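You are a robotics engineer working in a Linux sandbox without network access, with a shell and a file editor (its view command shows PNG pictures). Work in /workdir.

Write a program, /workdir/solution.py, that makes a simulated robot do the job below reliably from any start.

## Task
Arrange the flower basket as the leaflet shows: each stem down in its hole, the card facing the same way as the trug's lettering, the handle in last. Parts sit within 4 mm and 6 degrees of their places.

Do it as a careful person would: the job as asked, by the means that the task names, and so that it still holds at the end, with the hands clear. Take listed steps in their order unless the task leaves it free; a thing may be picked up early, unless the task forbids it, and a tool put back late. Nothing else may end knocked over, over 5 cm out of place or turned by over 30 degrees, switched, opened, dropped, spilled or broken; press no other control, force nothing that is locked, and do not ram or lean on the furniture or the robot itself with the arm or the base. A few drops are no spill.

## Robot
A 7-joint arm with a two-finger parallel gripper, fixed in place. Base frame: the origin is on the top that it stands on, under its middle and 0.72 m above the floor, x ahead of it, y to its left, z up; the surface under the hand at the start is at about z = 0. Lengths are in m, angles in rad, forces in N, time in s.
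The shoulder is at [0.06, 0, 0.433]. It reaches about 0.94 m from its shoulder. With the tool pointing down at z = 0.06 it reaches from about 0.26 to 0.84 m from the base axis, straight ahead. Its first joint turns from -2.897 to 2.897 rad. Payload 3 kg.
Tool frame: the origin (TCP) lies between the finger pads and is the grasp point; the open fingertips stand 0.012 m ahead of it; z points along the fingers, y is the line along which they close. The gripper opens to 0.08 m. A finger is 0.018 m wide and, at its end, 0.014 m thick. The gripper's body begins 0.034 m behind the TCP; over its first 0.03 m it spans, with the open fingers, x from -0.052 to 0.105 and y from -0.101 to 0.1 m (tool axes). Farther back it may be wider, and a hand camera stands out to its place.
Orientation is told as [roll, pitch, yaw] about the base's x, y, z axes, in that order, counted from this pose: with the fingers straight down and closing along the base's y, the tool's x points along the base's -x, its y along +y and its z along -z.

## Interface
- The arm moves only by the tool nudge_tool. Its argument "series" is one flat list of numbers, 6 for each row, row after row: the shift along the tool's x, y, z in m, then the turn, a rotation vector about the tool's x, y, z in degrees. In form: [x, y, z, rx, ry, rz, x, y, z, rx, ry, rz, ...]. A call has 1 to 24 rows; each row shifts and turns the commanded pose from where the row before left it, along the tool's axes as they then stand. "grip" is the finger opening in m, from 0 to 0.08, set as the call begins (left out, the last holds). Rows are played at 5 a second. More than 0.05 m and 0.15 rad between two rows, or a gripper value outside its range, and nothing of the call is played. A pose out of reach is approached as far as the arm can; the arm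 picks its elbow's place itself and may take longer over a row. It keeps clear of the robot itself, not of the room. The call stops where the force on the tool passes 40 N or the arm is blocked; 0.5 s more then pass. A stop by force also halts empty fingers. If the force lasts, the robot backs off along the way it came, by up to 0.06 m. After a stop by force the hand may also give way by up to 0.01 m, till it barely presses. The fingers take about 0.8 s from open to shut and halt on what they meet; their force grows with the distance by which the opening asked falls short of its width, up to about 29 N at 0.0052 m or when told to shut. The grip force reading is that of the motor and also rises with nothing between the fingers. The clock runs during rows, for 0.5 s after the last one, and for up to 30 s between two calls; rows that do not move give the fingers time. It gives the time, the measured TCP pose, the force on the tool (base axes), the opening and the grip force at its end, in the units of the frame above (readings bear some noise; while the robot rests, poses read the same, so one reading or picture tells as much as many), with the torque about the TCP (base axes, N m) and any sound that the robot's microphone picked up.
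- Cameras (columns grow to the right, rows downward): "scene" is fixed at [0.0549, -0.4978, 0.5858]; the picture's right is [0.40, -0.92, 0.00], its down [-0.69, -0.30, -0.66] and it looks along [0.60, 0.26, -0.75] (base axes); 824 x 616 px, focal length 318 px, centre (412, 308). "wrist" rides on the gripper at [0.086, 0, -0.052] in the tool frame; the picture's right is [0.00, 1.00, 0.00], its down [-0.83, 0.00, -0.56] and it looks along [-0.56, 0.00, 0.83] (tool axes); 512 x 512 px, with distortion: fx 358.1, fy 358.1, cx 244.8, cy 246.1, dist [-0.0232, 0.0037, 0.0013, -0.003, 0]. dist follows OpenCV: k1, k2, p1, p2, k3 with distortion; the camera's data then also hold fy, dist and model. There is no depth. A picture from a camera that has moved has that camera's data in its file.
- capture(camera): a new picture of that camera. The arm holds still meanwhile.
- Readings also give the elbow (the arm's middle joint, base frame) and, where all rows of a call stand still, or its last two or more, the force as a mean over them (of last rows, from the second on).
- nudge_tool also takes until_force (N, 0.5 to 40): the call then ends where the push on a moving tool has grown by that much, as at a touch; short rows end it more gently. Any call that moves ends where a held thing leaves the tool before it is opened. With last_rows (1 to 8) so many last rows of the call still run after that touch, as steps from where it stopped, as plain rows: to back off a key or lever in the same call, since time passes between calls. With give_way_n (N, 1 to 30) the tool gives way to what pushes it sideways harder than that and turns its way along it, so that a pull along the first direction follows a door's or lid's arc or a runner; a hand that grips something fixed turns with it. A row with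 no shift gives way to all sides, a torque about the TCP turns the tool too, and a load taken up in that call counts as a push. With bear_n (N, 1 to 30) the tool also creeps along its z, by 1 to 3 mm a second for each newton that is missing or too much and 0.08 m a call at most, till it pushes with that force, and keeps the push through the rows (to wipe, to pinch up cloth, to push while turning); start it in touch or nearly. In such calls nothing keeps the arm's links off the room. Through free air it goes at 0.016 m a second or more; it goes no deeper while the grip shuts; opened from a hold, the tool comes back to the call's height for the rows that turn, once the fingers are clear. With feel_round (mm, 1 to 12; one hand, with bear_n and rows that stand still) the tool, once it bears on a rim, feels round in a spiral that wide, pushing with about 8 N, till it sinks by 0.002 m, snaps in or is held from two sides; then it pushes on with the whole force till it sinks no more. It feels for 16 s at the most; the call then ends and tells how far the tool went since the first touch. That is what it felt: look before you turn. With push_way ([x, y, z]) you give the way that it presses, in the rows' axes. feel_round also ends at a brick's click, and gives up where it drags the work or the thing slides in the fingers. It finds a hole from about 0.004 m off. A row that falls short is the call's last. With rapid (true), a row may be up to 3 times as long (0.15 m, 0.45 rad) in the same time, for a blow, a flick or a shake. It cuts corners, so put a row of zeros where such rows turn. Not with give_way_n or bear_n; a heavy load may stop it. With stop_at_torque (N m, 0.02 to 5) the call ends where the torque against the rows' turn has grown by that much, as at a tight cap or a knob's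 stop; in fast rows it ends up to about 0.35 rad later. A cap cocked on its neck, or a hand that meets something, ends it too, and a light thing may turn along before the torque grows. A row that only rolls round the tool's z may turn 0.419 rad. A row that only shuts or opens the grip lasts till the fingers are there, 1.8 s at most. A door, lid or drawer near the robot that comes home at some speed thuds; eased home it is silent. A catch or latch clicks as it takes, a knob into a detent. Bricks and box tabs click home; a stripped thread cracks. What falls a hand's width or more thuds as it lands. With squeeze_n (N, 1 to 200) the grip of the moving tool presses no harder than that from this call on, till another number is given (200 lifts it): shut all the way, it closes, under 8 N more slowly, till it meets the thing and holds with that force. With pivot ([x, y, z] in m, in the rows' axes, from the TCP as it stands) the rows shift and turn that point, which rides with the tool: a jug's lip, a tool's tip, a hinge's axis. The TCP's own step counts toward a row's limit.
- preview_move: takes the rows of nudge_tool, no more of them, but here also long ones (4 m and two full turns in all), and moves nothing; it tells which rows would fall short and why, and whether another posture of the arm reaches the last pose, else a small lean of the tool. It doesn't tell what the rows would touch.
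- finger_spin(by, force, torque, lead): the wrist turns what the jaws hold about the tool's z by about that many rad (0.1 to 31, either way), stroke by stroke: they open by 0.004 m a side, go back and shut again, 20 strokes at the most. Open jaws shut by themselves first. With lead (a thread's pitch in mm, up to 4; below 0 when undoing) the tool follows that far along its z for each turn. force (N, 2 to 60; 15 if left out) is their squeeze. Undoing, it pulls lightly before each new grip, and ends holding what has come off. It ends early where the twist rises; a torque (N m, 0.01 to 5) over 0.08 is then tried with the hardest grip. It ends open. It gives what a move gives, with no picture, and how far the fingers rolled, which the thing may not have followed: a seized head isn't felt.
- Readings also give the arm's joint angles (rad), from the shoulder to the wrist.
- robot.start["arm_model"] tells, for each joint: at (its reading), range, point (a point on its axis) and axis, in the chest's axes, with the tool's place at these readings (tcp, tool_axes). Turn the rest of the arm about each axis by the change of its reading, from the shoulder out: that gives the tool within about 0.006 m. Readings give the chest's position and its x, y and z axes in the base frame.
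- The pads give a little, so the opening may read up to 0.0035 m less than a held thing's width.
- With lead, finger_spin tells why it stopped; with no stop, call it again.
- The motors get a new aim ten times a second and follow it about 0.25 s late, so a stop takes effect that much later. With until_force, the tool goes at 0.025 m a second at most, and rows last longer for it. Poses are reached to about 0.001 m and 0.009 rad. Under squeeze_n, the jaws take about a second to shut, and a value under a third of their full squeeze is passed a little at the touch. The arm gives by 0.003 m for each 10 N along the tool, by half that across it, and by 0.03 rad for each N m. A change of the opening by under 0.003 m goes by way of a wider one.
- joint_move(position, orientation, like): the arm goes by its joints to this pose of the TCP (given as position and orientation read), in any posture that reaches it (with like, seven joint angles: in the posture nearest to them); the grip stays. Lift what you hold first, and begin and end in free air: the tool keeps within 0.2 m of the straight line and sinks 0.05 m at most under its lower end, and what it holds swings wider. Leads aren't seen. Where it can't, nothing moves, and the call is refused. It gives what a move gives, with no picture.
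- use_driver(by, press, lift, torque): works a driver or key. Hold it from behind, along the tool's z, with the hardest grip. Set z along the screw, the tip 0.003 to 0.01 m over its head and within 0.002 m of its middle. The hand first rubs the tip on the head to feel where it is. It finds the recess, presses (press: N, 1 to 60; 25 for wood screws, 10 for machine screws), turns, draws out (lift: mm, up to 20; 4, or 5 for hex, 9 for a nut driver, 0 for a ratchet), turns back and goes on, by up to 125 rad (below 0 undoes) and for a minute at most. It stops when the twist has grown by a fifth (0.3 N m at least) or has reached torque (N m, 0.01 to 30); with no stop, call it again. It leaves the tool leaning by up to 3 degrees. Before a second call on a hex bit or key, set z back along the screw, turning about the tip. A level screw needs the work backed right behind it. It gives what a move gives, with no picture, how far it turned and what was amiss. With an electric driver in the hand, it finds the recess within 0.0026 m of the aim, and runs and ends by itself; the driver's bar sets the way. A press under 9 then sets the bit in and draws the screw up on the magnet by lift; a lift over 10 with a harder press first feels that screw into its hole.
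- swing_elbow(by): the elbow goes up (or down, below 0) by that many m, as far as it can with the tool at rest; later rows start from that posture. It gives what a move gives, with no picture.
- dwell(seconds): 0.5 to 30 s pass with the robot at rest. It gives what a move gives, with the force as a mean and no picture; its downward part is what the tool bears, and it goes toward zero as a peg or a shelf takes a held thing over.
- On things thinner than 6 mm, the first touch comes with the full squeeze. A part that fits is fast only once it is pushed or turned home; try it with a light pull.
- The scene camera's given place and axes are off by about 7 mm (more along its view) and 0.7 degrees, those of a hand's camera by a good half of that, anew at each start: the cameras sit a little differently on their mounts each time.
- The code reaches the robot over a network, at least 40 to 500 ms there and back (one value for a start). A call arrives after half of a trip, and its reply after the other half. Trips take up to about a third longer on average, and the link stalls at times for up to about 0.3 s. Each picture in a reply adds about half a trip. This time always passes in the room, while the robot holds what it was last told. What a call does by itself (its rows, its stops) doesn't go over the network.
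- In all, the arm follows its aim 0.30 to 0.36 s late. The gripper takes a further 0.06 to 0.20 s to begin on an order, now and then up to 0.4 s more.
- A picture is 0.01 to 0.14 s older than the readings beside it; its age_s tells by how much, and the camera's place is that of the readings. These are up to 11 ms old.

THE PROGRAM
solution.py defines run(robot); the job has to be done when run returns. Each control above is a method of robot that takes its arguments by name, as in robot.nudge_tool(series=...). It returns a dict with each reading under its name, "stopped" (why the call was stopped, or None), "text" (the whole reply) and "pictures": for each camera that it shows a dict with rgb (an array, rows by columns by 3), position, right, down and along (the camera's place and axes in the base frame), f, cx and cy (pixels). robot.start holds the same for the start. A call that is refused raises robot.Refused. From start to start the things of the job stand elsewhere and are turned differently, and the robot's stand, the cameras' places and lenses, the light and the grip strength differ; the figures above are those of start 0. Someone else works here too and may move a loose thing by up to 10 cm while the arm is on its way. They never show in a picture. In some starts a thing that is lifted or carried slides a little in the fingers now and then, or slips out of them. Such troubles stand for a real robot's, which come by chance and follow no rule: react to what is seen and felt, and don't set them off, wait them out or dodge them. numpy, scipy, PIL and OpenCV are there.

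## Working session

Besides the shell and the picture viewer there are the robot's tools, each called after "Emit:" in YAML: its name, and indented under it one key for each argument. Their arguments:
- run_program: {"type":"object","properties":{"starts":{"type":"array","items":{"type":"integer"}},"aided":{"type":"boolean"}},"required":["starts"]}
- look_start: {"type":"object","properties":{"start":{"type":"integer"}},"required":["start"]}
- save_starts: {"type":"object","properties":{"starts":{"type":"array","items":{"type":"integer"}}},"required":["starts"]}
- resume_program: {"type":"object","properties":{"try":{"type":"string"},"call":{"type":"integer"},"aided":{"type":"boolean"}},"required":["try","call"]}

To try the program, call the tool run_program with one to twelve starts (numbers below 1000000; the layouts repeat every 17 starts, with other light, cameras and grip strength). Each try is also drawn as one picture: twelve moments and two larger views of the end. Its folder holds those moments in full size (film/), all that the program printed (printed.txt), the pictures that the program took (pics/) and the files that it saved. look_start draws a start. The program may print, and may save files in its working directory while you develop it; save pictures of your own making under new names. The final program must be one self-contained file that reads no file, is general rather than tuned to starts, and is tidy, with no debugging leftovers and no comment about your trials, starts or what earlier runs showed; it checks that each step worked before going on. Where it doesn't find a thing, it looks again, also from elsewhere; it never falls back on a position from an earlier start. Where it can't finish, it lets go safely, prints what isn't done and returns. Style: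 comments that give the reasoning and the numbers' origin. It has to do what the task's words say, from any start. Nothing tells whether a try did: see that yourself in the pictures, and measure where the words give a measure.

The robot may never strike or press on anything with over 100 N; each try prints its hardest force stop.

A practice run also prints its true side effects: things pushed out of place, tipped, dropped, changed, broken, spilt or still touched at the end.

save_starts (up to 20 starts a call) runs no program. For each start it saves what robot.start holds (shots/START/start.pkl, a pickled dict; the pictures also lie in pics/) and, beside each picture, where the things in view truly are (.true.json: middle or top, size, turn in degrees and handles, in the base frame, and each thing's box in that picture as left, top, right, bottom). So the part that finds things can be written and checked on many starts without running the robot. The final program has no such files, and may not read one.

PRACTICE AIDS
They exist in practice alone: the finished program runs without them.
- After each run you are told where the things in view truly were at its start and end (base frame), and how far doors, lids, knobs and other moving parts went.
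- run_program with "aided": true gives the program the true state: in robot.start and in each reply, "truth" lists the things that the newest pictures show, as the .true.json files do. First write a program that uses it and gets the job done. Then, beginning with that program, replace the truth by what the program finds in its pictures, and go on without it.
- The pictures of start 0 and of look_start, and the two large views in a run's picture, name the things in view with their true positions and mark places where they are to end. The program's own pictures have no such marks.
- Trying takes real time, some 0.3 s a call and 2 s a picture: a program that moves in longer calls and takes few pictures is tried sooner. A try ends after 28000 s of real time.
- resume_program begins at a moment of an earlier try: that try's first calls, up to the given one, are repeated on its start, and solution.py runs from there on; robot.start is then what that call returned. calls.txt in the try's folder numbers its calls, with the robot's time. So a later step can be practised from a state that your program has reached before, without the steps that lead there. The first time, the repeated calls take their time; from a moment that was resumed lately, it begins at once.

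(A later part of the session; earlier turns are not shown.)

```bash
cd /workdir; cat parts/70_* parts/72_* parts/75_*
```

```text
# ---------------------------------------------------------------------------------------------
# Fitting a thing's outline to pictures.
# ---------------------------------------------------------------------------------------------


def outline(parts, frame, picture):
    """Points along the outline of a thing as a picture sees it, each with a second point a
    little farther along, and with the index of its part."""
    hulls, found = [], []
    for index, part in enumerate(parts):
        points = carry(frame, part.points)
        local = (points - picture.eye) @ picture.frame[:3, :3]
        if local[:, 2].min() < 0.008:
            continue
        plane = local[:, :2] / local[:, 2:]
        order = cv2.convexHull(plane.astype(np.float32), returnPoints=False)[:, 0]
        ring = np.append(order, order[0])
        sides = np.diff(plane[ring], axis=0)
        outward = unit(sides[:, ::-1] * (1, -1))
        hulls.append((outward, (outward * plane[order]).sum(1)))
        steps = np.diff(points[ring], axis=0)
        run = np.concatenate([[0], np.cumsum(norm(steps))])
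        at = np.arange(part.spacing / 2, run[-1], part.spacing)
        side = np.searchsorted(run, at) - 1
        along = unit(steps)[side]
        found.append((points[order][side] + along * (at - run[side])[:, None], along, index))
    result = [(np.zeros((0, 3)), np.zeros((0, 3)), np.zeros(0, int))]
    for own, (points, along, index) in enumerate(found):
        local = (points - picture.eye) @ picture.frame[:3, :3]
        free = np.ones(len(points), bool)
        for outward, limits in hulls[:own] + hulls[own + 1:]:
            free &= (local[:, :2] / local[:, 2:] @ outward.T - limits).max(1) > 0.5 / picture.focal
        result.append((points[free], points[free] + 0.001 * along[free], np.full(free.sum(), index)))
    return [np.concatenate(column) for column in zip(*result)]


def edges(parts, frame, picture, reach, screens):
    """Looks across a thing's outline, by reach m or 2 pixels at least, for where its colour ends.
    Gives the outline's points, how fast each one's pixel goes outward as the point moves
    (pixels a metre), how far out the edge lies (pixels), and how sure that is (0: no edge, below
    0: behind one of the screens)."""
    points, ahead, which = outline(parts, frame, picture)
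    pixels = picture.pixels(points)
    seen = picture.shows(pixels)
    points, pixels, which = points[seen], pixels[seen], which[seen]
    if not len(points):
        return points, points, np.zeros(0), np.zeros(0)
    along = unit(picture.pixels(ahead[seen]) - pixels)
    outward = along[:, ::-1] * (1, -1)
    slopes = (picture.pixels(points[:, None] + 1e-4 * np.eye(3)) - pixels[:, None]) @ outward[..., None]
    span = np.clip(reach * picture.scale(points), 2, 30)[:, None]
    steps = np.arange(-np.ceil(span.max()) - 4, np.ceil(span.max()) + 4.1, 0.5)
    lines = pixels[:, None] + steps[:, None] * outward[:, None]
    fit = np.zeros(lines.shape[:2])
    for index in np.unique(which):
        fit[which == index] = picture.sample(picture.mask(parts[index].colour), lines[which == index])
    drop = ndimage.correlate1d(fit, np.array([1, 1, 1, 1, 1, 0, -1, -1, -1, -1, -1]) / 5)
    drop *= (np.abs(steps) <= span) & ndimage.minimum_filter1d(picture.shows(lines), 9)
    best = (drop * (1 - 0.4 * (steps / span) ** 2)).argmax(1)
    # The colour's end is only good to a pixel; the steepest change near it is good to a fifth.
    strip = sum(picture.sample(picture.rgb, lines + shift * along[:, None]) for shift in (-1, 0, 1))
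    change = (ndimage.gaussian_filter1d(np.sqrt(strip), 1.2, axis=1, order=1) ** 2).sum(-1)
    offset = steps[best]
    for width in (1.5, 1.0, 1.0):
        near = change * np.exp(-0.5 * ((steps - offset[:, None]) / width) ** 2) + 1e-12
        offset = near @ steps / near.sum(1)
    sure = ramp(drop[np.arange(len(best)), best], 0.45, 0.4)
    sure[screens.hides(picture.eye[None], points)[0]] = -1
    return points, slopes[..., 0] / 1e-4, offset, sure * np.array([part.trust for part in parts])[which]


def nudged(frame, step):
    return frame @ pose(step[:3], spin(step[3:]))


# A thing, its pictures, how far its pose may be off along and about the axes of a pivot that is
# given in its own frame, and the obstacles that may hide parts of it.
Fit = namedtuple("Fit", "thing pictures doubts pivot screens", defaults=(np.eye(4), Obstacles([])))
# The share of a thing's outline in view that was found, and the share of all that is in view.
Match = namedtuple("Match", "found in_view")
# How far from an outline its edges are looked for, round by round.
REACHES = (0.012, 0.008, 0.005, 0.003, 0.002, 0.001, 0.001)
# The doubts of a thing that stands flat at a known height, and of one that may lie any way.
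FLAT, LOOSE = (0.02, 0.02, 1e-5, 1e-5, 1e-5, 0.2), (0.01, 0.01, 0.01, 0.15, 0.15, 0.15)


def fit_outlines(jobs, reaches, camera=None):
    """Moves things, and if a camera is given its mounting error too, till outlines and edges
    agree. Returns a Match for each."""
    # The data sheet's figures for a hand's camera: 4 mm and 0.4 degrees.
    doubts = [job.doubts for job in jobs] + [(0.004,) * 3 + (0.007,) * 3] * (camera is not None)
    firmness, moved = 1 / np.concatenate(doubts) ** 2, np.zeros(6 * len(doubts))
    for reach in reaches:
        rows, offsets, sures, spans, owners = [np.zeros((0, len(moved)))], [], [], [], []
        for index, (thing, pictures, _, pivot, screens) in enumerate(jobs):
            for picture in pictures:
                points, slopes, offset, sure = edges(thing.kind.parts, thing.frame, picture, reach, screens)
                row = np.zeros((len(points), len(doubts), 6))
                riders = [(index, thing.frame @ pivot, 1)] + [(-1, picture.frame, -1)] * (camera is not None)
                for slot, frame, sign in riders:
                    turning = np.cross(points - frame[:3, 3], slopes)
                    row[:, slot] = sign * np.hstack([slopes @ frame[:3, :3], turning @ frame[:3, :3]])
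                rows.append(row.reshape(len(points), len(moved)))
                offsets += list(offset)
                sures += list(sure)
                spans += list(np.maximum(reach * picture.scale(points), 2))
                owners += [index] * len(points)
        rows, offsets, sures, spans, owners = np.concatenate(rows), *map(np.array, (offsets, sures, spans, owners))
        step = np.zeros_like(moved)
        for share in (0.6, 0.45, 0.3, 0.3):  # edges far from the others' consensus count less and less
            # Neighbouring edges err alike, so six of them count as one that is good to a pixel.
            weights = np.maximum(sures, 0) / 6 / (1 + ((offsets - rows @ step) / (share * spans)) ** 2) ** 2
            step = np.linalg.solve(rows.T * weights @ rows + np.diag(firmness),
                                   rows.T * weights @ offsets - firmness * moved)
        moved += step
        for job, own in zip(jobs, step.reshape(-1, 6)):
            job.thing.frame = nudged(job.thing.frame @ job.pivot, own) @ inverse(job.pivot)
        if camera is not None:
            camera.error = nudged(camera.error, step[-6:])
    agree = (sures > 0) & (np.abs(offsets - rows @ step) < 0.7 * spans)
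    counts = [[each[owners == index].sum() for each in (agree, sures >= 0, sures < 2)] for index in range(len(jobs))]
    return [Match(found / max(shown, 12), shown / max(total, 1)) for found, shown, total in counts]


# ---------------------------------------------------------------------------------------------
# Searching pictures for a kind of thing.
# ---------------------------------------------------------------------------------------------


def evidence(pictures, colour, points):
    """How well points fit a colour, over the pictures that show them; near ones count more."""
    total, count = np.zeros(points.shape[:-1]), np.zeros(points.shape[:-1])
    for picture in pictures:
        pixels = picture.pixels(points)
        weight = picture.sample(picture.clear, pixels) * np.minimum(picture.scale(points) / 700, 2)
        total += weight * picture.sample(picture.mask(colour), pixels)
        count += weight
    # What one picture alone shows is less sure than what several agree on.
    return (total + 0.05) / (count + 0.25)


def score(kind, frames, pictures):
    """Near 1 for a pose that fits the pictures well; near 0 if any of the marks does not."""
    total = 1.0
    for colour, inner, outer in kind.marks:
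        fit = evidence(pictures, colour, carry(frames, np.concatenate([inner, outer])))
        spilt = fit[..., len(inner):].sum(-1) / max(len(outer), 1)
        total *= np.maximum(fit[..., :len(inner)].mean(-1) - spilt, 0) + 0.02
    return total ** (1 / len(kind.marks))


def showing(pictures, point, within=0.9):
    """The pictures that have a point in view, nearest first."""
    near = [each for each in pictures if each.shows(each.pixels(point)) and norm(each.eye - point) < within]
    return sorted(near, key=lambda each: norm(each.eye - point))


def climb(kind, frame, pictures):
    """The best pose near a frame and its score, by random trials in ever smaller steps."""
    chance, anchor = np.random.default_rng(0), pose(kind.anchor[1])
    steps = (0.003,) * 3 + (0.06,) * 3 if kind.anchor[2] else (0.006, 0.006, 0, 0, 0, 0.04)
    for size in (1, 1, 0.7, 0.5, 0.35, 0.25):
        trials = chance.normal(size=(120, 6)) * steps * size
        trials[0] = 0
        frames = frame @ anchor @ pose(trials[:, :3], spin(trials[:, 3:])) @ inverse(anchor)
        scores = score(kind, frames, pictures)
        frame = frames[scores.argmax()]
    return scores.max(), frame


def blob_seeds(kind, pictures, possible):
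    """Places where several pictures agree on a patch of the anchor's colour and size."""
    colours, anchor, radius = kind.anchor
    heights, found = np.arange(0.005, anchor[2] + 0.06, 0.005), [np.zeros((0, 3))]
    for picture, colour in itertools.product(pictures, colours):
        patches = cv2.morphologyEx(picture.mask(colour) & picture.clear, cv2.MORPH_CLOSE, disc(2))
        _, _, stats, middles = cv2.connectedComponentsWithStats((patches > 127).astype(np.uint8))
        for area, ray in zip(stats[1:, 4], picture.rays(middles[1:])):
            if ray[2] < -0.3 and area > 12:
                places = picture.eye + ray * ((heights - picture.eye[2]) / ray[2])[:, None]
                size = area / (np.pi * (radius * picture.scale(places)) ** 2)
                found.append(places[(size > 0.04) & (size < 5)])
    places = np.concatenate(found)
    places = places[possible(places)]
    probes = places[:, None] + np.concatenate([0.3 * radius * cone(1.5, count=4), 2.2 * radius * cone(1.5, count=8)])
    fit = sum(evidence(pictures, colour, probes) for colour in colours)
    # Something of the same colour may lie close by on one side.
    return best_apart(places, fit[:, :4].mean(1) - np.sort(fit[:, 4:])[:, :6].mean(1), 0.2, 0.022, 14)


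def best_apart(places, scores, level, apart, most):
    """The best-scoring places, no two of them nearer than apart."""
    chosen, scores = [], scores.copy()
    while len(chosen) < most and scores.max(initial=0) > level:
        chosen.append(places[scores.argmax()])
        scores[norm(places - chosen[-1]) < apart] = 0
    return chosen


def search(kind, pictures, possible):
    """Things of a kind that the pictures show, each with its score, best first."""
    colours, anchor, radius = kind.anchor
    if radius:
        groups = [seed[None] for seed in blob_seeds(kind, pictures, possible)]
    else:
        # A big thing stands flat: try it on every second cell that has its colour.
        places = GROUND[::2, ::2].reshape(-1, 3) + anchor[2] * UP
        places = places[possible(places)]
        places = places[sum(evidence(pictures, colour, places) for colour in colours) > 0.5]
        if not len(places):
            return []
        rough = replace(kind, marks=[(colour, inner[::2], outer[::2]) for colour, inner, outer in kind.marks])
        scores = np.max([score(rough, pose(places - turn @ anchor, turn), pictures)
                         for turn in kind.turns[::2]], 0)
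        groups = [places[norm(places - seed) < 0.03] for seed in best_apart(places, scores, 0.2, 0.06, 5)]
    found = []
    for places in groups:
        near = showing(pictures, places[0])[:6]
        frames = pose(places[:, None] - kind.turns @ anchor, kind.turns).reshape(-1, 4, 4)
        frames = frames[frames[:, 2, 3] > -0.006]
        if near and len(frames):
            fit, frame = climb(kind, frames[score(kind, frames, near).argmax()], near)
            found.append((fit, Thing(kind, frame)))
    chosen = []
    for fit, thing in sorted(found, key=lambda each: -each[0]):
        if all(norm(thing.anchor - other.anchor) > 1.5 * (radius or 0.08) for _, other in chosen):
            chosen.append((fit, thing))
    return chosen


def tell_board(board, pictures):
    """Settles which board it is and which way round: rails and blocks are of a redder wood."""
    grid = lattice(np.linspace(-0.13, 0.13, 27), np.linspace(-0.09, 0.09, 37), 0.032)
    red, count = np.zeros(len(grid)), np.full(len(grid), 1e-6)
    for picture in showing(pictures, board.frame[:3, 3], 0.65):
        pixels = picture.pixels(carry(board.frame, grid))
        r, g, b = picture.sample(picture.balanced(), pixels).T
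        weight = picture.shows(pixels) * picture.sample(picture.mask("wood"), pixels)
        red += weight * np.clip((r - g) / np.maximum(r - b, 1e-3), 0, 1)
        count += weight
    seen = count > 0.5
    red = red[seen] / count[seen] - np.mean(red[seen] / count[seen])
    fits = []
    for kind, turn in itertools.product((RACK, BOARD), (np.eye(4), HALF_TURN)):
        raised = Obstacles([Thing(kind, turn).shape()]).point_gap(grid[seen]) < 0
        fits.append((unit(red) @ unit(raised - raised.mean()), kind, board.frame @ turn))
    fit, board.kind, board.frame = max(fits, key=lambda each: each[0])
    return fit


def tell_front(thing, pictures):
    """Turns a thing's frame so that its writing is on the -y side; tells whether the pictures
    settle that. From one 2 mm to the next along a line of writing the shade changes by 7 % or
    more, on a blank side by under 3 %."""
    (half, depth, height), votes = thing.kind.writing, []
    line = lattice(np.arange(-half, half, 0.002), -depth, height + np.linspace(-0.004, 0.004, 5))
    for sign, frame in ((1, thing.frame), (-1, thing.frame @ HALF_TURN)):
        points = carry(frame, line)
        for picture in pictures:
            pixels = picture.pixels(points)
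            facing = -frame[:3, 1] @ unit(picture.eye - points[0]) * picture.scale(points[0])
            if facing > 550 and picture.shows(pixels).all():
                shade = np.log(picture.sample(picture.balanced(), pixels).sum(1)).reshape(-1, 5)
                change = np.median(np.abs(np.diff(shade, axis=0)).max(1))
                votes.append(sign * np.clip((change - 0.045) / 0.03, -0.5, 1))
    if sum(votes) < 0:
        thing.frame = thing.frame @ HALF_TURN
    return abs(sum(votes)) > 0.4


# ---------------------------------------------------------------------------------------------
# The room: the walls, and the table next door.
# ---------------------------------------------------------------------------------------------

SKEW = 0.07  # rad by which the leaflet may stand askew of the walls


def beyond(frame, half, height):
    """All that lies past a line along frame's x, on its +y side. The line's direction is unsure,
    so it bends inward from half a length either side of the origin."""
    return [box(frame @ flat_pose(side * half, 0, -side * SKEW), (-3, 0, -1), (3, 1, height))
            for side in (-1, 1)]


def table_side(pictures, frame, first):
    """Walks outward along frame's y, from first on, till the table's grey ends or no picture shows
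    more of it. Returns how far that is, and whether something coloured lies beyond."""
    offsets = np.arange(first - 0.02, first + 0.9, 0.01)
    places = carry(frame, lattice(np.linspace(-0.3, 0.3, 31), offsets, 0)).reshape(31, -1, 3)
    steps, tints, count = (np.zeros((31, len(offsets) - 4)) for _ in range(3))
    for picture in pictures:
        pixels = picture.pixels(places)
        shades, seen = np.log(picture.sample(picture.balanced(), pixels) + 1e-3), picture.shows(pixels)
        both = seen[:, 4:] & seen[:, :-4]
        steps += both * (shades[:, 4:] - shades[:, :-4]).max(-1)
        tints += both * np.ptp(shades[:, 4:], axis=-1)
        count += both
    # Over 40 mm the table's own shade changes by under 10 %; wall and wood are brighter by 25 %.
    edge, shown = steps > 0.2 * count + 1e-9, (count > 0).sum(0)
    ends = (edge.sum(0) > 0.6 * shown) | (shown < 8)
    end = ends.argmax() if ends.any() else len(ends) - 1
    coloured = (tints > 0.3 * count + 1e-9)[:, end:end + 5].sum() > 0.4 * shown[end:end + 5].sum()
    return offsets[end + 2], coloured


def room(leaflet, inside, pictures):
    """The leaflet stands against the back wall. Past each side of the table there is either
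    another wall or, if it is coloured, a table with things up to 60 mm high on it."""
    boxes = beyond(leaflet @ pose((0, LEAFLET_DEPTH, 0)), 0.1, 2)
    for side in (-1, 1):
        frame = leaflet @ flat_pose(0, -0.15, side * np.pi / 2)
        first = carry(inverse(frame), inside)[:, 1].max()
        offset, coloured = table_side(pictures, frame, first + 0.01)
        boxes += beyond(frame @ pose((0, offset, 0)), 0.1, 0.06 if coloured else 2)
    return Shape(boxes)
```

```bash
cd /workdir; cat parts/80_* parts/82_*
```

```text
# ---------------------------------------------------------------------------------------------
# The world: finding the things, and keeping track of them.
# ---------------------------------------------------------------------------------------------

FLOWERS = (SUNFLOWER, DAISY, DAISY, RED_ROSE, RED_ROSE, PINK_ROSE, PINK_ROSE, LAVENDER, LAVENDER)
PARTS = (BRICK, HANDLE, CARD, *FLOWERS)
CARRIERS = (TRUG, RACK, BOARD, BRICK)
# A green stem does not show against the green brick, so a flower in it is told by its head.
HEADS = {kind: replace(kind, parts=[kind.parts[1]._replace(trust=0.5)], marks=kind.marks[:1]) for kind in FLOWERS}
HOMES = {HANDLE: (0, 0.07, BOARD_TOP), CARD: (0, 0.023, BOARD_TOP)}  # on the handle board
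ARM_REACH = 1.0    # nothing farther from the base than this can be picked up
NEAR = 0.38        # a picture from within this shows a thing to about 1 mm


def note(*words):
    pass


class World:
    """What is known of the room and of the things in it, and the looking that finds it out."""

    def __init__(self, arm, eyes):
        self.arm, self.eyes = arm, eyes
        self.things, self.walls = [], Shape()
        self.held = None    # the thing in the hand, which is not among the others
        self.unseen = 0.27  # how high things not yet found may be: at first, the leaflet

    def all_of(self, *kinds):
        return [thing for thing in self.things if thing.kind in kinds]

    def one(self, kind):
        if not self.all_of(kind):
            raise Trouble(f"the {kind.name} was not found")
        return self.all_of(kind)[0]

    def obstacles(self, *without):
        return Obstacles([slab(0), self.walls] + self.screens(*without).shapes)

    def vacant(self, *without):
        """A test for places that are over the table and in no known thing."""
        things, walls = self.screens(*without), Obstacles([self.walls])
        anchors = np.array([thing.anchor for thing in self.things if thing not in without])
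        # The room's walls are drawn inward to be safe, so a thing may seem to be a little in one.
        return lambda places: (norm(places) < ARM_REACH) & (things.point_gap(places) > 0.003) \
            & (walls.point_gap(places * (1, 1, 0)) > -0.03) & (norm(places[:, None] - anchors).min(1) > 0.016)

    # -- Looking -------------------------------------------------------------------------------

    def screens(self, *without):
        """What may stand between the camera and a thing."""
        return Obstacles([STAND] + [thing.shape() for thing in self.things if thing not in without])

    def look(self, target, directions, costs, distances):
        return self.eyes.look(target, directions, costs, distances, self.obstacles(), self.unseen)

    def sweep(self, cells, views, distance):
        """Looks till the cells of GROUND have each been seen from so many directions."""
        spots = GROUND[::3, ::3][cells[::3, ::3]] + 0.015 * UP
        spots = spots[(norm(spots) < ARM_REACH) & (Obstacles([STAND]).point_gap(spots) > 0.02)]
        nearness = np.exp(-0.5 * (norm(spots[:, None] - spots) / (0.22 * distance)) ** 2)
        hopeless, directions = np.zeros(len(spots), bool), cone(0, 0.25, 0.5, 0.7)

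        def lacking():
            count, first = np.zeros(len(spots)), np.zeros((len(spots), 3))
            for picture in self.eyes.pictures:
                way = picture.eye - spots
                new = picture.shows(picture.pixels(spots)) & (norm(way) < 1.45 * distance) \
                    & (unit(way)[:, 2] > 0.6) & ((unit(way) * first).sum(1) < 0.95)
                first[new & (count == 0)] = unit(way)[new & (count == 0)]
                count += new
            return np.maximum(views - count, 0) * ~hopeless, first

        lack, first = lacking()
        while (nearness @ lack).max(initial=0) > 5:
            best = (nearness @ lack * (lack > 0)).argmax()
            costs = 0.8 * (1 - directions[:, 2]) + 2 * (directions @ first[best] > 0.9)
            costs += 3 * self.screens().hides(spots[best] + directions, spots[best][None])[:, 0]
            self.look(spots[best], directions, costs, distance * np.array([1, 1.15, 1.3]))
            before, (lack, first) = lack, lacking()
            note("sweep", spots[best], before.sum(), lack.sum())
            if nearness[best] @ lack > 0.7 * nearness[best] @ before:
                hopeless |= nearness[best] > 0.4
                lack[hopeless] = 0

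    def near_views(self, thing, count=2):
        """Pictures of a thing from near and from different sides; it takes those that are lacking."""
        middle, screens, points = thing.middle, self.screens(thing), thing.points
        probes = carry(thing.frame, np.concatenate([inner for _, inner, _ in thing.kind.marks])[::2])

        def awkward(directions):
            own = directions @ thing.frame[:3, :3]
            return own ** 2 @ thing.kind.end_on + 0.5 * (thing.kind is CARD) * own[:, 1] + 0.8 * (1 - directions[:, 2]) \
                + 4 * screens.hides(middle + 0.3 * directions, probes).mean(1)

        def repeated(directions, pictures):
            return sum((ramp(directions @ unit(each.eye - middle), 0.85, 0.12) for each in pictures), 0)

        directions, views = cone(0, 0.3, 0.55, 0.8, 1.0), []
        costs = awkward(directions)
        for picture in showing(self.eyes.pictures, middle, NEAR):
            direction = unit(picture.eye - middle)
            if awkward(direction[None]) < costs.min() + 0.5 and repeated(direction, views) < 0.5 \
                    and picture.shows(picture.pixels(points)).mean() > 0.9:
                views.append(picture)
        for _ in range(count - len(views)):
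            picture = self.look(middle, directions, costs + 3 * repeated(directions, views), (0.26, 0.31, 0.37))
            views += [picture] if picture else []
        return views

    # -- Finding -------------------------------------------------------------------------------

    def fit(self, thing, pictures, doubts, reaches, pivot=None):
        """Fits a thing's outline, by default about its anchor, knowing what boxes may hide it."""
        boxes = Obstacles(Shape(other.shape().boxes) for other in self.things if other is not thing)
        pivot = pose(thing.kind.anchor[1]) if pivot is None else pivot
        return fit_outlines([Fit(thing, pictures, doubts, pivot, boxes)], reaches)[0]

    def stances(self, kind, frame):
        """How a thing that is roughly at a frame may stand or lie: each a frame and its doubts."""
        (x, y, z), yaw = carry(frame, kind.anchor[1]), yaw_of(frame)
        if kind in FLOWERS and abs(frame[2, 2]) < 0.45:
            head, floors = carry(frame, np.mean(kind.drum[:2]) * UP), (0, BOARD_TOP)
            frames = [lying(kind, head, np.arctan2(frame[1, 2], frame[0, 2]), floor, tip_floor)
                      for floor in floors for tip_floor in floors + (None,) * (kind in ROSES)]
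            return [(each, (0.0004, 0.01, 0.01, 0.15, 0.005, 0.01)) for each in frames
                    if abs(carry(each, kind.anchor[1])[2] - z) < 0.006 and abs(each - frame)[2, 3] < 0.009]
        if frame[2, 2] < 0.7:
            return []
        if kind in HOMES:
            x, y, z = carry(self.one(BOARD).frame, HOMES[kind])
            return [(flat_pose(x, y, yaw, z), (0.0005, 0.0005, 0.0002, 0.03, 0.03, 0.2))]
        if kind in FLOWERS:
            return [(flat_pose(x, y, yaw, BOARD_TOP), (0.005, 0.005, 0.0002, 0.03, 0.03, 0.01))]
        return [(flat_pose(x, y, yaw, z), FLAT) for z in (0, BOARD_TOP)[:1 + (kind is BRICK)]]

    def settle(self, thing, views):
        """Sets a thing's frame to what fits some near pictures best: the frame that it has, or
        one that a search close by comes up with. Tells whether that fits well."""
        kind, before, vacant = thing.kind, thing.frame, self.vacant(thing)
        found = search(kind, views, lambda places: vacant(places) & (norm(places - thing.anchor) < 0.05))
        frames = [before] + [each.frame for _, each in found[:2]]
        frames = [frame if frame[:3, 0] @ before[:3, 0] > 0 else frame @ HALF_TURN for frame in frames]
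        trials = []

        def attempt(frame, doubts, pivot, bonus):
            thing.frame = frame
            match = self.fit(thing, views, doubts, REACHES[2:] if kind.anchor[2] else REACHES, pivot)
            fit = score(kind, thing.frame, views)
            trials.append(((match.found - 0.3) * match.in_view + 0.2 * fit + bonus, match.found, fit, thing.frame))

        for frame in frames:
            attempt(frame, LOOSE, None, 0)
        # Two pictures fix a height or a tilt less well than a hole or the table does, so a
        # stance wins a tie.
        for frame in before, max(trials, key=lambda trial: trial[0])[-1]:
            for stance in self.stances(kind, frame):
                attempt(*stance, np.eye(4), 0.08)
        _, found, fit, thing.frame = max(trials, key=lambda trial: trial[0])
        note("settle", thing, len(views), fit, found, np.round([t[0] for t in trials], 2))
        # Real things show over half of their outline; look-alikes in the prints under a third.
        return fit > 0.25 and found > 0.45

    def confirm(self, thing):
        """Looks at a thing from near, and sets its frame; tells whether it is there."""
        for _ in range(2):
            views, before = self.near_views(thing), Thing(thing.kind, thing.frame)
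            good = len(views) > 1 and self.settle(thing, views)
            # The views were chosen for the first guess; if that was far off, choose again.
            if not good or norm(before.anchor - thing.anchor) < 0.03 and before.frame[:3, 2] @ thing.frame[:3, 2] > 0.8:
                break
        return good and (not thing.kind.writing or self.read(thing))

    def read(self, thing):
        """Settles which side of a thing its writing is on, looking at it squarely if need be."""
        directions = cone(0, 0.3, 0.55, 0.8, 1.0, 1.15)
        for side in (1, -1):
            if tell_front(thing, self.eyes.pictures):
                return True
            hidden = self.screens(thing).hides(thing.anchor + directions, thing.anchor[None])[:, 0]
            self.look(thing.anchor, directions, 4 * (side * directions @ thing.frame[:3, 1] + hidden), (0.24, 0.3))
        return tell_front(thing, self.eyes.pictures)

    def missing(self):
        """The kinds of the basket's parts whose places are not known, one for each part."""
        known = Counter(thing.kind for thing in self.things + [self.held] if thing)
        return list((Counter(PARTS) - known).elements())

    def find(self, kind):
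        """Searches the pictures so far for the missing things of a kind."""
        guesses = search(kind, self.eyes.pictures, self.vacant())
        note("guesses", kind.name, *[fit for fit, _ in guesses])
        for fit, guess in guesses[:5]:
            if kind in self.missing() and fit > 0.3 and self.vacant()(guess.anchor[None])[0] \
                    and self.confirm(guess) and self.vacant()(guess.anchor[None])[0]:
                self.things.append(guess)

    def around(self, points, margin):
        """The cells of GROUND within a margin of some points, and inside the room."""
        ground = GROUND + 0.015 * UP
        near = np.min([norm(ground[..., :2] - point[:2]) for point in points], 0) < margin
        return near & (Obstacles([self.walls]).point_gap(ground) > -0.02)

    # -- The first survey ----------------------------------------------------------------------

    def survey(self):
        self._find_room()
        self._calibrate()
        self._find_parts()

    def _find_room(self):
        """From high up and from over the things only, finds the big things and the walls."""
        hand = carry(self.arm.tool, lattice((-0.06, 0.11), (-0.104, 0.104), 0))
        inside = np.concatenate([hand, 0.25 * heading(np.arange(12) * np.pi / 6)])
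        ground = np.zeros(GROUND.shape[:2], bool)
        # The arm hides part of the table from the scene camera, so that looks again each round.
        for turn, margin in enumerate((3, 12, 24, 40)):
            scene = self.eyes.overview()
            ground |= coloured_ground(scene)
            self.walls = fence(np.concatenate([GROUND[ground], inside]))
            self.sweep(cv2.dilate(ground.astype(np.uint8), disc(margin)) > 0, 1, 0.48)
            if turn and self._place_big_things():
                corners = np.concatenate([thing.points for thing in self.things])
                self.walls = room(self.one(LEAFLET).frame, corners, self.eyes.pictures + [scene])
                return
        raise Trouble("the trug, the boards and the leaflet were not all found")

    def _place_big_things(self):
        pictures, self.things = self.eyes.pictures, []
        off_stand = Obstacles([STAND])

        def candidates(kind, level):
            for fit, thing in search(kind, pictures, lambda at: (norm(at) < 1.1) & (off_stand.point_gap(at) > 0)):
                if fit > level:
                    self.fit(thing, showing(pictures, thing.anchor)[:5], FLAT, (0.015, 0.008, 0.004))
                    note("big", thing, fit)
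                    yield thing

        self.things += itertools.islice(candidates(TRUG, 0.75), 1)
        for board in itertools.islice(candidates(RACK, 0.45), 2):
            if tell_board(board, pictures) > 0.15:
                self.things.append(board)
        if not all(self.all_of(kind) for kind in (TRUG, RACK, BOARD)):
            return False
        # The leaflet faces the robot, with the other things just in front of it.
        others = np.array([thing.middle for thing in self.things] + [np.zeros(3)])
        for leaflet in candidates(LEAFLET, 0.35):
            x, y, _ = carry(inverse(leaflet.frame), others).T
            if y.max() < 0.05 and y[0] > -0.45 and abs(x[0]) < 0.35:
                self.things.append(leaflet)
                return True
        return False

    def _calibrate(self):
        """The trug's sharp edges, seen from all round, show how the camera sits on the hand."""
        trug, board = self.one(TRUG), self.one(BOARD)
        # Till they are seen, the handle and the card are taken to stand in their blocks, where
        # they are most in the way. Of the rest, a lavender in the rack is highest.
        self.things += [Thing(kind, board.frame @ pose(home)) for kind, home in HOMES.items()]
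        self.unseen, directions = 0.16, cone(0, 0.25, 0.5, 0.75, 0.95)
        hidden = self.screens(trug).hides(trug.anchor + directions, trug.points).mean(1)
        for wish in unit([(0, -1, 1), (0, 0, 1), (0, 1, 1), (1, 0, 1.5), (-1, 0, 1.5)]):
            costs = 6 * (1 - directions @ trug.frame[:3, :3] @ wish) + 3 * hidden
            self.look(trug.anchor, directions, costs, (0.28, 0.34))
        match, = fit_outlines([Fit(trug, showing(self.eyes.pictures, trug.anchor), FLAT)], REACHES, self.eyes.wrist)
        note("calibrated", trug, match.found, self.eyes.wrist.error[:3, 3], turn_of(self.eyes.wrist.error[:3, :3]))
        if match.found < 0.4 or not self.read(trug):
            raise Trouble("the trug and its lettering could not be made out")

    def _find_parts(self):
        for board in self.all_of(RACK, BOARD):
            self.fit(board, showing(self.eyes.pictures, board.anchor)[:6], FLAT, REACHES[1:5])
        for thing in self.all_of(*HOMES):
            self.near_views(thing)
        self.fit(self.one(BOARD), showing(self.eyes.pictures, self.one(BOARD).anchor)[:6], FLAT, REACHES[3:])
        for thing in self.all_of(*HOMES):
            if not self.confirm(thing):
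                self.things.remove(thing)
        middles = [points for thing in self.all_of(TRUG, RACK) for points in (thing.points, thing.middle)]
        self._find_missing(np.vstack(middles), (0.13, 0.25, 0.45))
        self.fit(self.one(RACK), showing(self.eyes.pictures, self.one(RACK).anchor)[:6], FLAT, REACHES[3:])

    def _find_missing(self, points, margins):
        """Searches ever farther round some points till all the basket's parts are known."""
        for margin in margins:
            if not self.missing():
                break
            self.sweep(self.around(points, margin), 2, 0.36)
            for kind in dict.fromkeys(self.missing()):
                self.find(kind)
        self.unseen = 0.08

    # -- Keeping track -------------------------------------------------------------------------

    def riders(self, base):
        """The things that stand or lie on another."""
        half, back = base.kind.shape.boxes[0][1], inverse(base.frame)
        places = [(thing, carry(back, thing.frame[:3, 3])) for thing in self.things]
        return [thing for thing, at in places if at[2] > 0.005 and (np.abs(at[:2]) < half[:2]).all()]

    def move(self, thing, frame):
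        change = frame @ inverse(thing.frame)
        for each in [thing] + (self.riders(thing) if thing.kind in CARRIERS else []):
            each.frame = change @ each.frame

    def stays(self, thing, pictures):
        """Whether some pictures show a thing at its place, or too little to say otherwise. Its
        frame takes up a small change."""
        seen = Thing(thing.kind, thing.frame)
        if thing.kind in CARRIERS:
            doubts, pivot = (0.001, 0.001, 1e-5, 1e-5, 1e-5, 0.015), np.eye(4)
        elif thing.upright:  # in a hole it can only lean and turn
            doubts, pivot = (0.0005, 0.0005, 0.0005, 0.02, 0.02, 0.05), np.eye(4)
            if thing.kind in FLOWERS and thing.frame[2, 3] > TRUG_FLOOR:
                seen.kind = HEADS[thing.kind]
        else:
            doubts = (0.002, 0.002, 0.0005, 0.01, 0.01, 0.04)
            pivot = inverse(thing.frame) @ pose(thing.anchor)
        boxes = Obstacles(Shape(other.shape().boxes) for other in self.things if other is not thing)
        match, = fit_outlines([Fit(seen, pictures, doubts, pivot, boxes)], REACHES[2:])
        change = norm(carry(seen.frame @ inverse(thing.frame), thing.points) - thing.points).max()
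        note("stays", thing, seen, len(pictures), *match, change, score(seen.kind, seen.frame, pictures))
        if match.found > 0.4 and change < 0.008:
            self.move(thing, seen.frame)
            return True
        return match.in_view < 0.15

    def follow(self, thing):
        """Finds a trug or a board that has been pushed, and takes along what is on it."""
        clear = Obstacles([STAND])
        found = search(thing.kind, self.eyes.pictures,
                       lambda at: (norm(at - thing.anchor) < 0.16) & (clear.point_gap(at) > 0))
        for fit, guess in found[:1]:
            if guess.frame[:3, 0] @ thing.frame[:3, 0] < 0:
                guess.frame = guess.frame @ HALF_TURN
            self.move(thing, guess.frame)
            guess.frame = thing.frame
            fit_outlines([Fit(guess, showing(self.eyes.pictures, guess.anchor)[:5], FLAT)], REACHES)
            note("follow", thing, guess, fit)
            self.move(thing, guess.frame)

    def review(self, place):
        """Looks afresh round a place where something was amiss, and finds what has moved or fallen."""
        self.eyes.pictures.clear()
        self.unseen = 0.22  # the handle's height
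        self.sweep(self.around(place[None], 0.16), 2, 0.38)
        for thing in sorted(self.things, key=lambda each: CARRIERS.index(each.kind) if each.kind in CARRIERS else 9):
            views = showing(self.eyes.pictures, thing.anchor, 0.55)[:4]
            if thing.kind is not LEAFLET and norm((thing.middle - place)[:2]) < 0.25 and len(views) > 1 \
                    and not self.stays(thing, views):
                if thing.kind in PARTS:
                    self.things.remove(thing)
                else:
                    self.follow(thing)
        self.unseen = 0.22 if HANDLE in self.missing() else 0.16
        self._find_missing(place[None], (0.16, 0.3, 0.5, 0.9))


# ---------------------------------------------------------------------------------------------
# The basket: the leaflet's steps, and whether they are done.
# ---------------------------------------------------------------------------------------------

# A part's place in the trug's frame; how deep it sits there; how far off the middle it still
# goes in, and how far off it still lands on the chamfer; and the push (N) that tells a landing.
Slot = namedtuple("Slot", "name kind place depth play chamfer push")
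STEMS = (CARD, *FLOWERS)


def hole(kind, column, row):
    name = f"{kind.name} in hole {column + 3} of the {'back' if row > 0 else 'front'} row"
    place = (column * HOLE_PITCH, row * HOLE_ROW, TRUG_FLOOR + BRICK_TOP - HOLE_DEPTH)
    return Slot(name, kind, place, HOLE_DEPTH, 0.0012, 0.0042, 5)


# The leaflet: the brick; red, pink, card, pink, red in front; lavender, daisy, sunflower, daisy,
# lavender behind; the handle. Within a row, what is lower or more hemmed in goes first.
STEPS = (Slot("brick in the trug", BRICK, (0, 0, TRUG_FLOOR), 0.038, 0.0016, 0.0028, 5),
         hole(CARD, 0, -1), hole(PINK_ROSE, -1, -1), hole(PINK_ROSE, 1, -1),
         hole(RED_ROSE, -2, -1), hole(RED_ROSE, 2, -1),
         hole(DAISY, -1, 1), hole(DAISY, 1, 1), hole(SUNFLOWER, 0, 1),
         hole(LAVENDER, -2, 1), hole(LAVENDER, 2, 1),
         Slot("handle in the trug", HANDLE, (0, 0, 0.022), 0.028, 0.0012, 0.004, 6))


class Basket:
    def __init__(self, world):
        self.world = world

    def goal(self, slot):
        """A part's frame when it is home. The brick has some play, so its holes go by itself."""
        trug = self.world.one(TRUG).frame
        brick = self.filling(STEPS[0]) if slot.kind in STEMS else None
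        if not brick:
            return trug @ pose(slot.place)
        frame = brick.frame if brick.frame[:3, 0] @ trug[:3, 0] > 0 else brick.frame @ HALF_TURN
        return pose(carry(frame, slot.place - TRUG_FLOOR * UP), trug[:3, :3])

    def goals(self, slot):
        """Frames at which the fingers may let go of a part, and their costs. A stem that is 10 mm
        into its hole drops home by itself, which leaves the hand more room; the card could turn."""
        frames = twins(slot.kind, self.goal(slot))
        shorts = {0: 0, 0.007: 0.15, 0.014: 0.4} if slot.kind in FLOWERS else {0: 0}
        return (np.concatenate([shifted(frames, short * UP) for short in shorts]),
                np.repeat(list(shorts.values()), len(frames)))

    def filling(self, slot):
        """The thing that is home in a slot, by the task's 4 mm and 6 degrees, or None."""
        goal = self.goal(slot)
        for thing in self.world.all_of(slot.kind):
            if slot.kind in FLOWERS:
                turn = np.arccos(min(thing.frame[2, 2], 1))
            else:
                turn = gap_between(thing.frame, twins(slot.kind, goal))[1].min()
            if norm((thing.frame - goal)[:3, 3]) < 0.004 and turn < np.radians(5):
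                return thing
        return None

    def undone(self):
        return [slot for slot in STEPS if not self.filling(slot)]

    def loose(self, *kinds):
        home = [self.filling(slot) for slot in STEPS]
        return [thing for thing in self.world.all_of(*kinds) if thing not in home]

    def to_come(self, before=None):
        """The shapes of the parts that are still to be set in, up to a slot."""
        return [Thing(slot.kind, self.goal(slot)).shape()
                for slot in itertools.takewhile(lambda slot: slot is not before, self.undone())]

    def stays(self, pictures):
        """Whether the trug and its brick are where they were; small changes are taken up."""
        world = self.world
        return all(world.stays(thing, pictures) for thing in (world.one(TRUG), self.filling(STEPS[0])) if thing)

    def inspect(self, *things):
        """Looks at parts that should be home from two sides, and measures where they are."""
        world, place = self.world, self.world.one(TRUG).anchor
        all_views = [world.near_views(thing) for thing in things]
        if not self.stays(showing(world.eyes.pictures, place)[:4]):
            raise Mishap("the trug has moved", place)
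        for thing, views in zip(things, all_views):
            if thing.kind is not BRICK and not (views and world.stays(thing, views)):
                world.things.remove(thing)
                raise Mishap(f"the {thing.kind.name} is not in its place", place)
```

```bash
cd /workdir; cat parts/85_*
```

```text
# ---------------------------------------------------------------------------------------------
# Holds: the ways in which the fingers can take each kind of thing.
# ---------------------------------------------------------------------------------------------

# In the thing's frame: the tool, and the point that is gripped. Then the width between the shut
# fingers, the opening to come with, and a cost for how much less sure this hold is than the
# best. A rough hold serves only to move a thing aside.
Hold = namedtuple("Hold", "tool point width opening cost rough")


def backed(tools, by):
    return tools @ pose((0, 0, -by))


def hold_at(point, width, opening, cost, lean=0, roll=0, turn=0, depth=0.0, rough=False):
    """A hold on a point that lies depth ahead of the TCP. From above and closing along y, the
    tool is turned about z, rolled about x and then leans about its own y (degrees); a positive
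    lean lowers the camera. The pads end 12 mm ahead of the TCP, so depth costs more and more."""
    turn, roll, lean = np.radians((turn, roll, lean))
    rotation = spin(turn * UP) @ spin((roll, 0, 0)) @ spin((0, -lean, 0)) @ TOOL_DOWN
    return Hold(backed(pose(point, rotation), depth), np.array(point, float), width, opening,
                cost + 8000 * depth ** 2, rough)


def flower_holds(kind, stems, tips):
    """Across the head; across the stem at some heights, and roughly at some near the tip; and on
    the head's rim, with the fingertips just short of the calyx."""
    low, high, radius = kind.drum
    head, holds = (0, 0, (low + high) / 2), []
    for lean, side in itertools.product((0, 20, 35, 45, 55, 65, 75, 90, 105, 120, 135), (1, -1)):
        holds += [hold_at(head, 2 * radius, 2 * radius + spare, 0.004 * lean + 35 * (0.016 - spare),
                          side * lean, depth=depth, rough=lean > 90)
                  for depth in (0, 0.004, 0.008, 0.011)[:3 + (kind is LAVENDER)] for spare in (0.016, 0.008)]
        holds += [hold_at((0, 0, z), 2 * STEM, opening, 0.2 + 0.004 * lean + 35 * (0.02 - opening),
                          side * lean, depth=depth, rough=lean > 105 or z in tips)
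                  for z in (stems + tips) * (lean > 50) for depth in (0.003, 0.008) for opening in (0.02, 0.012)]
    return holds + [hold_at(head, high - low, high - low + spare, 0.7 - 8000 * depth ** 2 + 35 * (0.016 - spare),
                            roll=roll, depth=depth, rough=True)
                    for roll in (90, -90) for spare in (0.016, 0.008)
                    for depth in [max(0.0195, radius - 0.001)] * (kind is not LAVENDER)]


def brick_holds():
    """Across its top edge: the trug's sides come up to 20 mm under that."""
    return [hold_at((x, 0, 0.054), 0.054, opening, 12 * abs(x) + 0.01 * abs(lean) + 30 * (OPEN - opening),
                    lean, depth=depth)
            for x in (0, -0.025, 0.025, -0.05, 0.05, -0.07, 0.07) for depth in (0, 0.007)
            for lean in (0, -12, 12, -24, 24, -36, 36, -50, 50) for opening in (OPEN, 0.066)]


def card_holds():
    """By its edges or by its faces."""
    return [hold_at((0, -0.0013, 0.066), width, width + 0.018, cost + 0.004 * abs(lean), side * lean,
                    turn=turn + half, depth=depth)
            for width, turn, cost in ((0.04, 90, 0), (0.0026, 0, 0.3)) for half in (0, 180)
            for lean in (0, 9, 16, 25, 35, 45, 60, 75) for side in (1, -1) for depth in (0, 0.006, 0.011)]


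def handle_holds():
    """On its wrap. Rolled about the bar, the camera sees past the bar to the far leg."""
    return [hold_at((0, 0, BAR_Z), 2 * WRAP, 0.04, 0.5 * (roll == 0) + 0.008 * abs(roll) + 0.01 * abs(lean),
                    lean, roll, depth=depth)
            for roll in (0, -20, 20, -35, 35, -50, 50, -65, 65, -80, 80)
            for lean in (0, -15, 15, -30, 30) for depth in (0, 0.004, 0.008)]


def self_clear(kind, holds):
    """The holds in which only the pads touch the thing."""
    itself = Obstacles([kind.shape])
    return [hold for hold in holds if itself.hand_gap(hold.tool[None], hand_boxes(hold.opening), 0.001) > -0.001]


HOLDS = {kind: self_clear(kind, holds) for kind, holds in {
    **{rose: flower_holds(rose, (0.034,), (0.014,)) for rose in ROSES},
    DAISY: flower_holds(DAISY, (0.05, 0.072), (0.03,)),
    SUNFLOWER: flower_holds(SUNFLOWER, (0.07, 0.1), (0.04,)), LAVENDER: flower_holds(LAVENDER, (0.07,), ()),
    BRICK: brick_holds(), CARD: card_holds(), HANDLE: handle_holds()}.items()}


def unseen_tip(hold):
    """A cost for holds in which the camera cannot check the tip that is to find a hole: it sees
    from 0 to 69 degrees off the tool's z, and the head hides what lies behind it."""
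    eye = carry(hold.tool, (0.086, 0, -0.052))
    x, _, z = -eye @ hold.tool[:3, :3]
    return 0.7 * (not 0.03 < np.arctan2(-x, z) < 1.15 or norm(eye[:2]) < 0.25 * eye[2])


# ---------------------------------------------------------------------------------------------
# Planning: choosing a hold with which a thing can be both picked up and set where it is to go.
# ---------------------------------------------------------------------------------------------

# The tool's poses before, at and after a pick or a setting down, and the posture at the first.
Move = namedtuple("Move", "cost joints stops")
BACK_OFF, HOVER, RELEASE = 0.06, 0.052, 0.009
ROOMY = 0.005  # a gap that costs nothing


def twins(kind, frame):
    """The frames that stand for the same pose of a thing. A flower's begin with y level."""
    if kind in FLOWERS:
        level, third = across(frame[:3, 2])
        return pose(frame[:3, 3], np.column_stack([-third, level, frame[:3, 2]]) @ yaws(15))
    return frame @ pose(rotation=yaws(360 if kind is CARD else 180))


def narrowest(ways, openings, obstacles, least=0.0):
    """The hand's narrowest gap along each of some ways, up to ROOMY. Once it is under least, the
    rest of a way is left out."""
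    gaps, openings = np.full(len(ways[0]), ROOMY), np.broadcast_to(openings, len(ways[0]))
    for opening, way in itertools.product(np.unique(openings), ways):
        left = (gaps > least) & (openings == opening)
        if left.any():
            gaps[left] = np.minimum(gaps[left], obstacles.hand_gap(way[left], hand_boxes(opening), ROOMY))
    return gaps


def tightness(gaps):
    return np.where(gaps > 0, 100 * (ROOMY - gaps), np.inf)


def workable(tools, least=0.0):
    """A quick first test: the shut hand is over the table, the fingers point no more than 20
    degrees upward, and the wrist, 0.21 m behind them, is within the arm's 0.8 m."""
    middles, halves, room = hand_boxes(0.01)
    lowest = tools[:, 2, :3] @ middles.T - np.abs(tools[:, 2, :3]) @ halves.T - room
    return (tools[:, 2, 3] + lowest.min(1) > least) & (tools[:, 2, 2] < 0.35) \
        & (norm(carry(tools, (0, 0, -0.21)) - (0.06, 0, 0.433)) < 0.795)


def moves(arm, tools, costs, stops_of, obstacles, most):
    """Yields the index and the Move of poses that the arm can work at, the cheaper ones first.
    For an index, stops_of gives the stops with the arm as it is on coming and on going, or None."""
    order = cheapest(costs)[:most]
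    for first in range(0, len(order), 40):
        batch = order[first:first + 40]
        joints, strain = arm.reachable(tools[batch], obstacles, effort=0.02)
        for best in cheapest(costs[batch] + strain)[:20]:
            stops, coming, going = stops_of(batch[best])
            if stops is None:
                continue
            ends = [arm.follows(joints[best], [stops[1], end], obstacles) for end in stops[::2]]
            if all(posture is not None and next(each.exits(posture, end, obstacles), None)
                   for each, posture, end in zip((coming, going), ends, stops[::2])):
                yield batch[best], Move(costs[batch[best]] + strain[best], ends[0], stops)


def turned(point, axis, angles):
    """The motions that turn things about a line."""
    return pose(point, spin(np.multiply.outer(angles, axis))) @ pose(-point)


def grips(thing, holds, askew):
    """Pairs of a hold and the tool's pose for it on a thing where it is. Fingers may also come
    askew, by up to 45 degrees, at a flower that lies or at the card's faces: they swing it into
    line as they shut, and need a wider opening for that."""
    frames, found = twins(thing.kind, thing.frame), []
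    for hold in holds:
        tools, point = frames @ hold.tool, carry(thing.frame, hold.point)
        swings = hold.width < 0.01 if thing.kind is CARD else \
            thing.kind in FLOWERS and not thing.upright and hold.opening - hold.width < 0.01
        for angle in (0, 0.38, -0.38, 0.76, -0.76)[:5 if askew and swings else 1]:
            wider = (0.022 if hold.width < 0.025 else 0.008) * np.tan(abs(angle))
            own = hold._replace(opening=round(hold.opening + wider, 3), cost=hold.cost + 1.5 * abs(angle))
            swung = turned(point, UP, angle) @ tools
            found += [(own, tool) for tool in swung[workable(swung, -0.004)]]
    return found


def varied(thing, pairs, obstacles):
    """For a thing in a tight corner: holds that lie between the listed ones, by small random
    changes to those that come nearest to fitting."""
    chance, found = np.random.default_rng(0), []
    tools, openings = np.array([tool for _, tool in pairs]), [hold.opening for hold, _ in pairs]
    gaps = narrowest([tools], openings, obstacles, -1)
    for index in np.argsort([0.003 * hold.cost for hold, _ in pairs] - gaps)[:60]:
        hold, tool = pairs[index]
        is_flower, point = thing.kind in FLOWERS, carry(thing.frame, hold.point)
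        for lean, roll, swing, side, depth in chance.uniform(-1, 1, (40, 5)):
            change = turned(carry(inverse(hold.tool), hold.point), (0, 1, 0), 0.13 * lean) \
                @ pose((0.005 * side, 0, 0.002 * depth))
            swung = turned(point, UP, 0.15 * swing * is_flower) \
                @ turned(point, thing.frame[:3, 2], 0.13 * roll * is_flower)
            found.append((hold._replace(tool=hold.tool @ change, cost=hold.cost + 0.2), swung @ tool @ change))
    return found


def approaches(thing, tools, openings, obstacles):
    """For each pose the direction that the open hand best comes from, and a cost. That is along
    the fingers if it can be; their gap is a slot, so it may also be aslant."""
    itself, costs, comes = Obstacles([thing.shape()]), np.full(len(tools), np.inf), np.zeros((len(tools), 3))
    own = np.flatnonzero(workable(tools))
    own = own[narrowest([tools[own]], openings[own], obstacles) > 0]
    for direction in -np.concatenate([cone(0), cone(0.5, count=8), cone(1.1, count=2)]):
        slant = 0.5 * np.arccos(-direction[2])
        left = own[costs[own] > slant + 0.3]
        come = tools[left, :3, :3] @ direction
        ways = [shifted(tools[left], by * come) for by in (BACK_OFF, 0.02, 0, 0.008, 0.04)]
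        cost = tightness(narrowest(ways, openings[left], obstacles)) + slant
        clear = np.flatnonzero(cost < costs[left])
        clear = clear[narrowest([way[clear] for way in ways], openings[left[clear]], itself, -0.001) > -0.001]
        costs[left[clear]], comes[left[clear]] = cost[clear], come[clear]
    return comes, costs


def picks(arm, thing, pairs, obstacles, extra=lambda hold: 0):
    """Yields holds with the Move that picks a thing up in them; extra gives each a further cost."""
    holds, tools = [hold for hold, _ in pairs], np.reshape([tool for _, tool in pairs], (-1, 4, 4))
    comes, costs = approaches(thing, tools, np.array([hold.opening for hold in holds]), obstacles)
    costs += 1.5 * np.abs(tools[:, 2, 1]) * (not thing.upright)  # best with both fingers equally low
    for index in np.flatnonzero(np.isfinite(costs)):
        costs[index] += holds[index].cost + extra(holds[index])
    touching = min(obstacles.load_gap(thing.frame[None], thing.balls(thing.frame))[0], 0)

    def stops_of(index):
        """What stands in a hole leaves straight up, by 5 mm more than the hole is deep; anything
        else may also leave as the hand came. It may not run into more than it touches now."""
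        tool, hold = tools[index], holds[index]
        load = Thing(thing.kind, inverse(hold.tool)).balls(np.eye(4))
        in_hole = thing.upright and thing.kind is not BRICK
        for leave in [0.033 * UP] if in_hole else [0.04 * UP, BACK_OFF * comes[index]]:
            way = shifted(tool, np.linspace(0, 1, 5)[:, None] * leave)
            if leave[2] > 0.01 and obstacles.hand_gap(way, hand_boxes(hold.width)).min() > 0 \
                    and obstacles.load_gap(way, load).min() > touching - 0.003:
                return ([shifted(tool, BACK_OFF * comes[index]), tool, way[-1]],
                        arm.holding(hold.opening, NO_BALLS), arm.holding(hold.width, load))
        return None, None, None

    for index, move in moves(arm, tools, costs, stops_of, obstacles, 480):
        yield holds[index], move


def setting(goals, grasp, width, obstacles):
    """The tool's poses that bring a thing held at grasp to each of some goals, and their costs."""
    tools = goals @ grasp
    costs, own = np.full(len(tools), np.inf), workable(tools)
    ways = [backed(tools[own], by) for by in (0, 0.015, 0.04)] + [shifted(tools[own], up * UP) for up in (0.02, HOVER)]
    costs[own] = tightness(narrowest(ways, min(width + RELEASE, OPEN), obstacles))
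    return tools, costs


def best_setting(arm, kind, goals, costs, grasp, width, obstacles):
    """The Move that sets a thing held at grasp at the best of some goals, or None."""
    tools, tight = setting(goals, grasp, width, obstacles)
    arms = arm.holding(width, Thing(kind, np.eye(4)).balls(grasp)), arm.holding(width + RELEASE, NO_BALLS)

    def stops_of(index):
        return [shifted(tools[index], HOVER * UP), tools[index], backed(tools[index], 0.04)], *arms

    return next((move for _, move in moves(arm, tools, costs + tight, stops_of, obstacles, 120)), None)


def best_transfer(arm, thing, pairs, goals, costs, obstacles, extra):
    """The cost, the hold and the pick that serve best to bring a thing to one of some goals, or
    None. Of the first three holds that work at both ends it takes the cheapest."""
    rough, settings, found = {}, {}, []

    def at_goal(hold):
        key = hold.tool.tobytes()
        if key not in rough:
            rough[key] = (costs + setting(goals, hold.tool, hold.width, obstacles)[1]).min()
        return rough[key] + extra(hold)

    for hold, pick in itertools.islice(picks(arm, thing, pairs, obstacles, at_goal), 40):
        key = hold.tool.tobytes()
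        if key not in settings:
            settings[key] = best_setting(arm, thing.kind, goals, costs, hold.tool, hold.width, obstacles)
            if settings[key]:
                found.append((pick.cost - rough[key] + settings[key].cost, hold, pick))
        if len(found) > 2 or found and pick.cost > found[0][0] + 0.3:
            break
    return min(found, key=lambda each: each[0], default=None)
```

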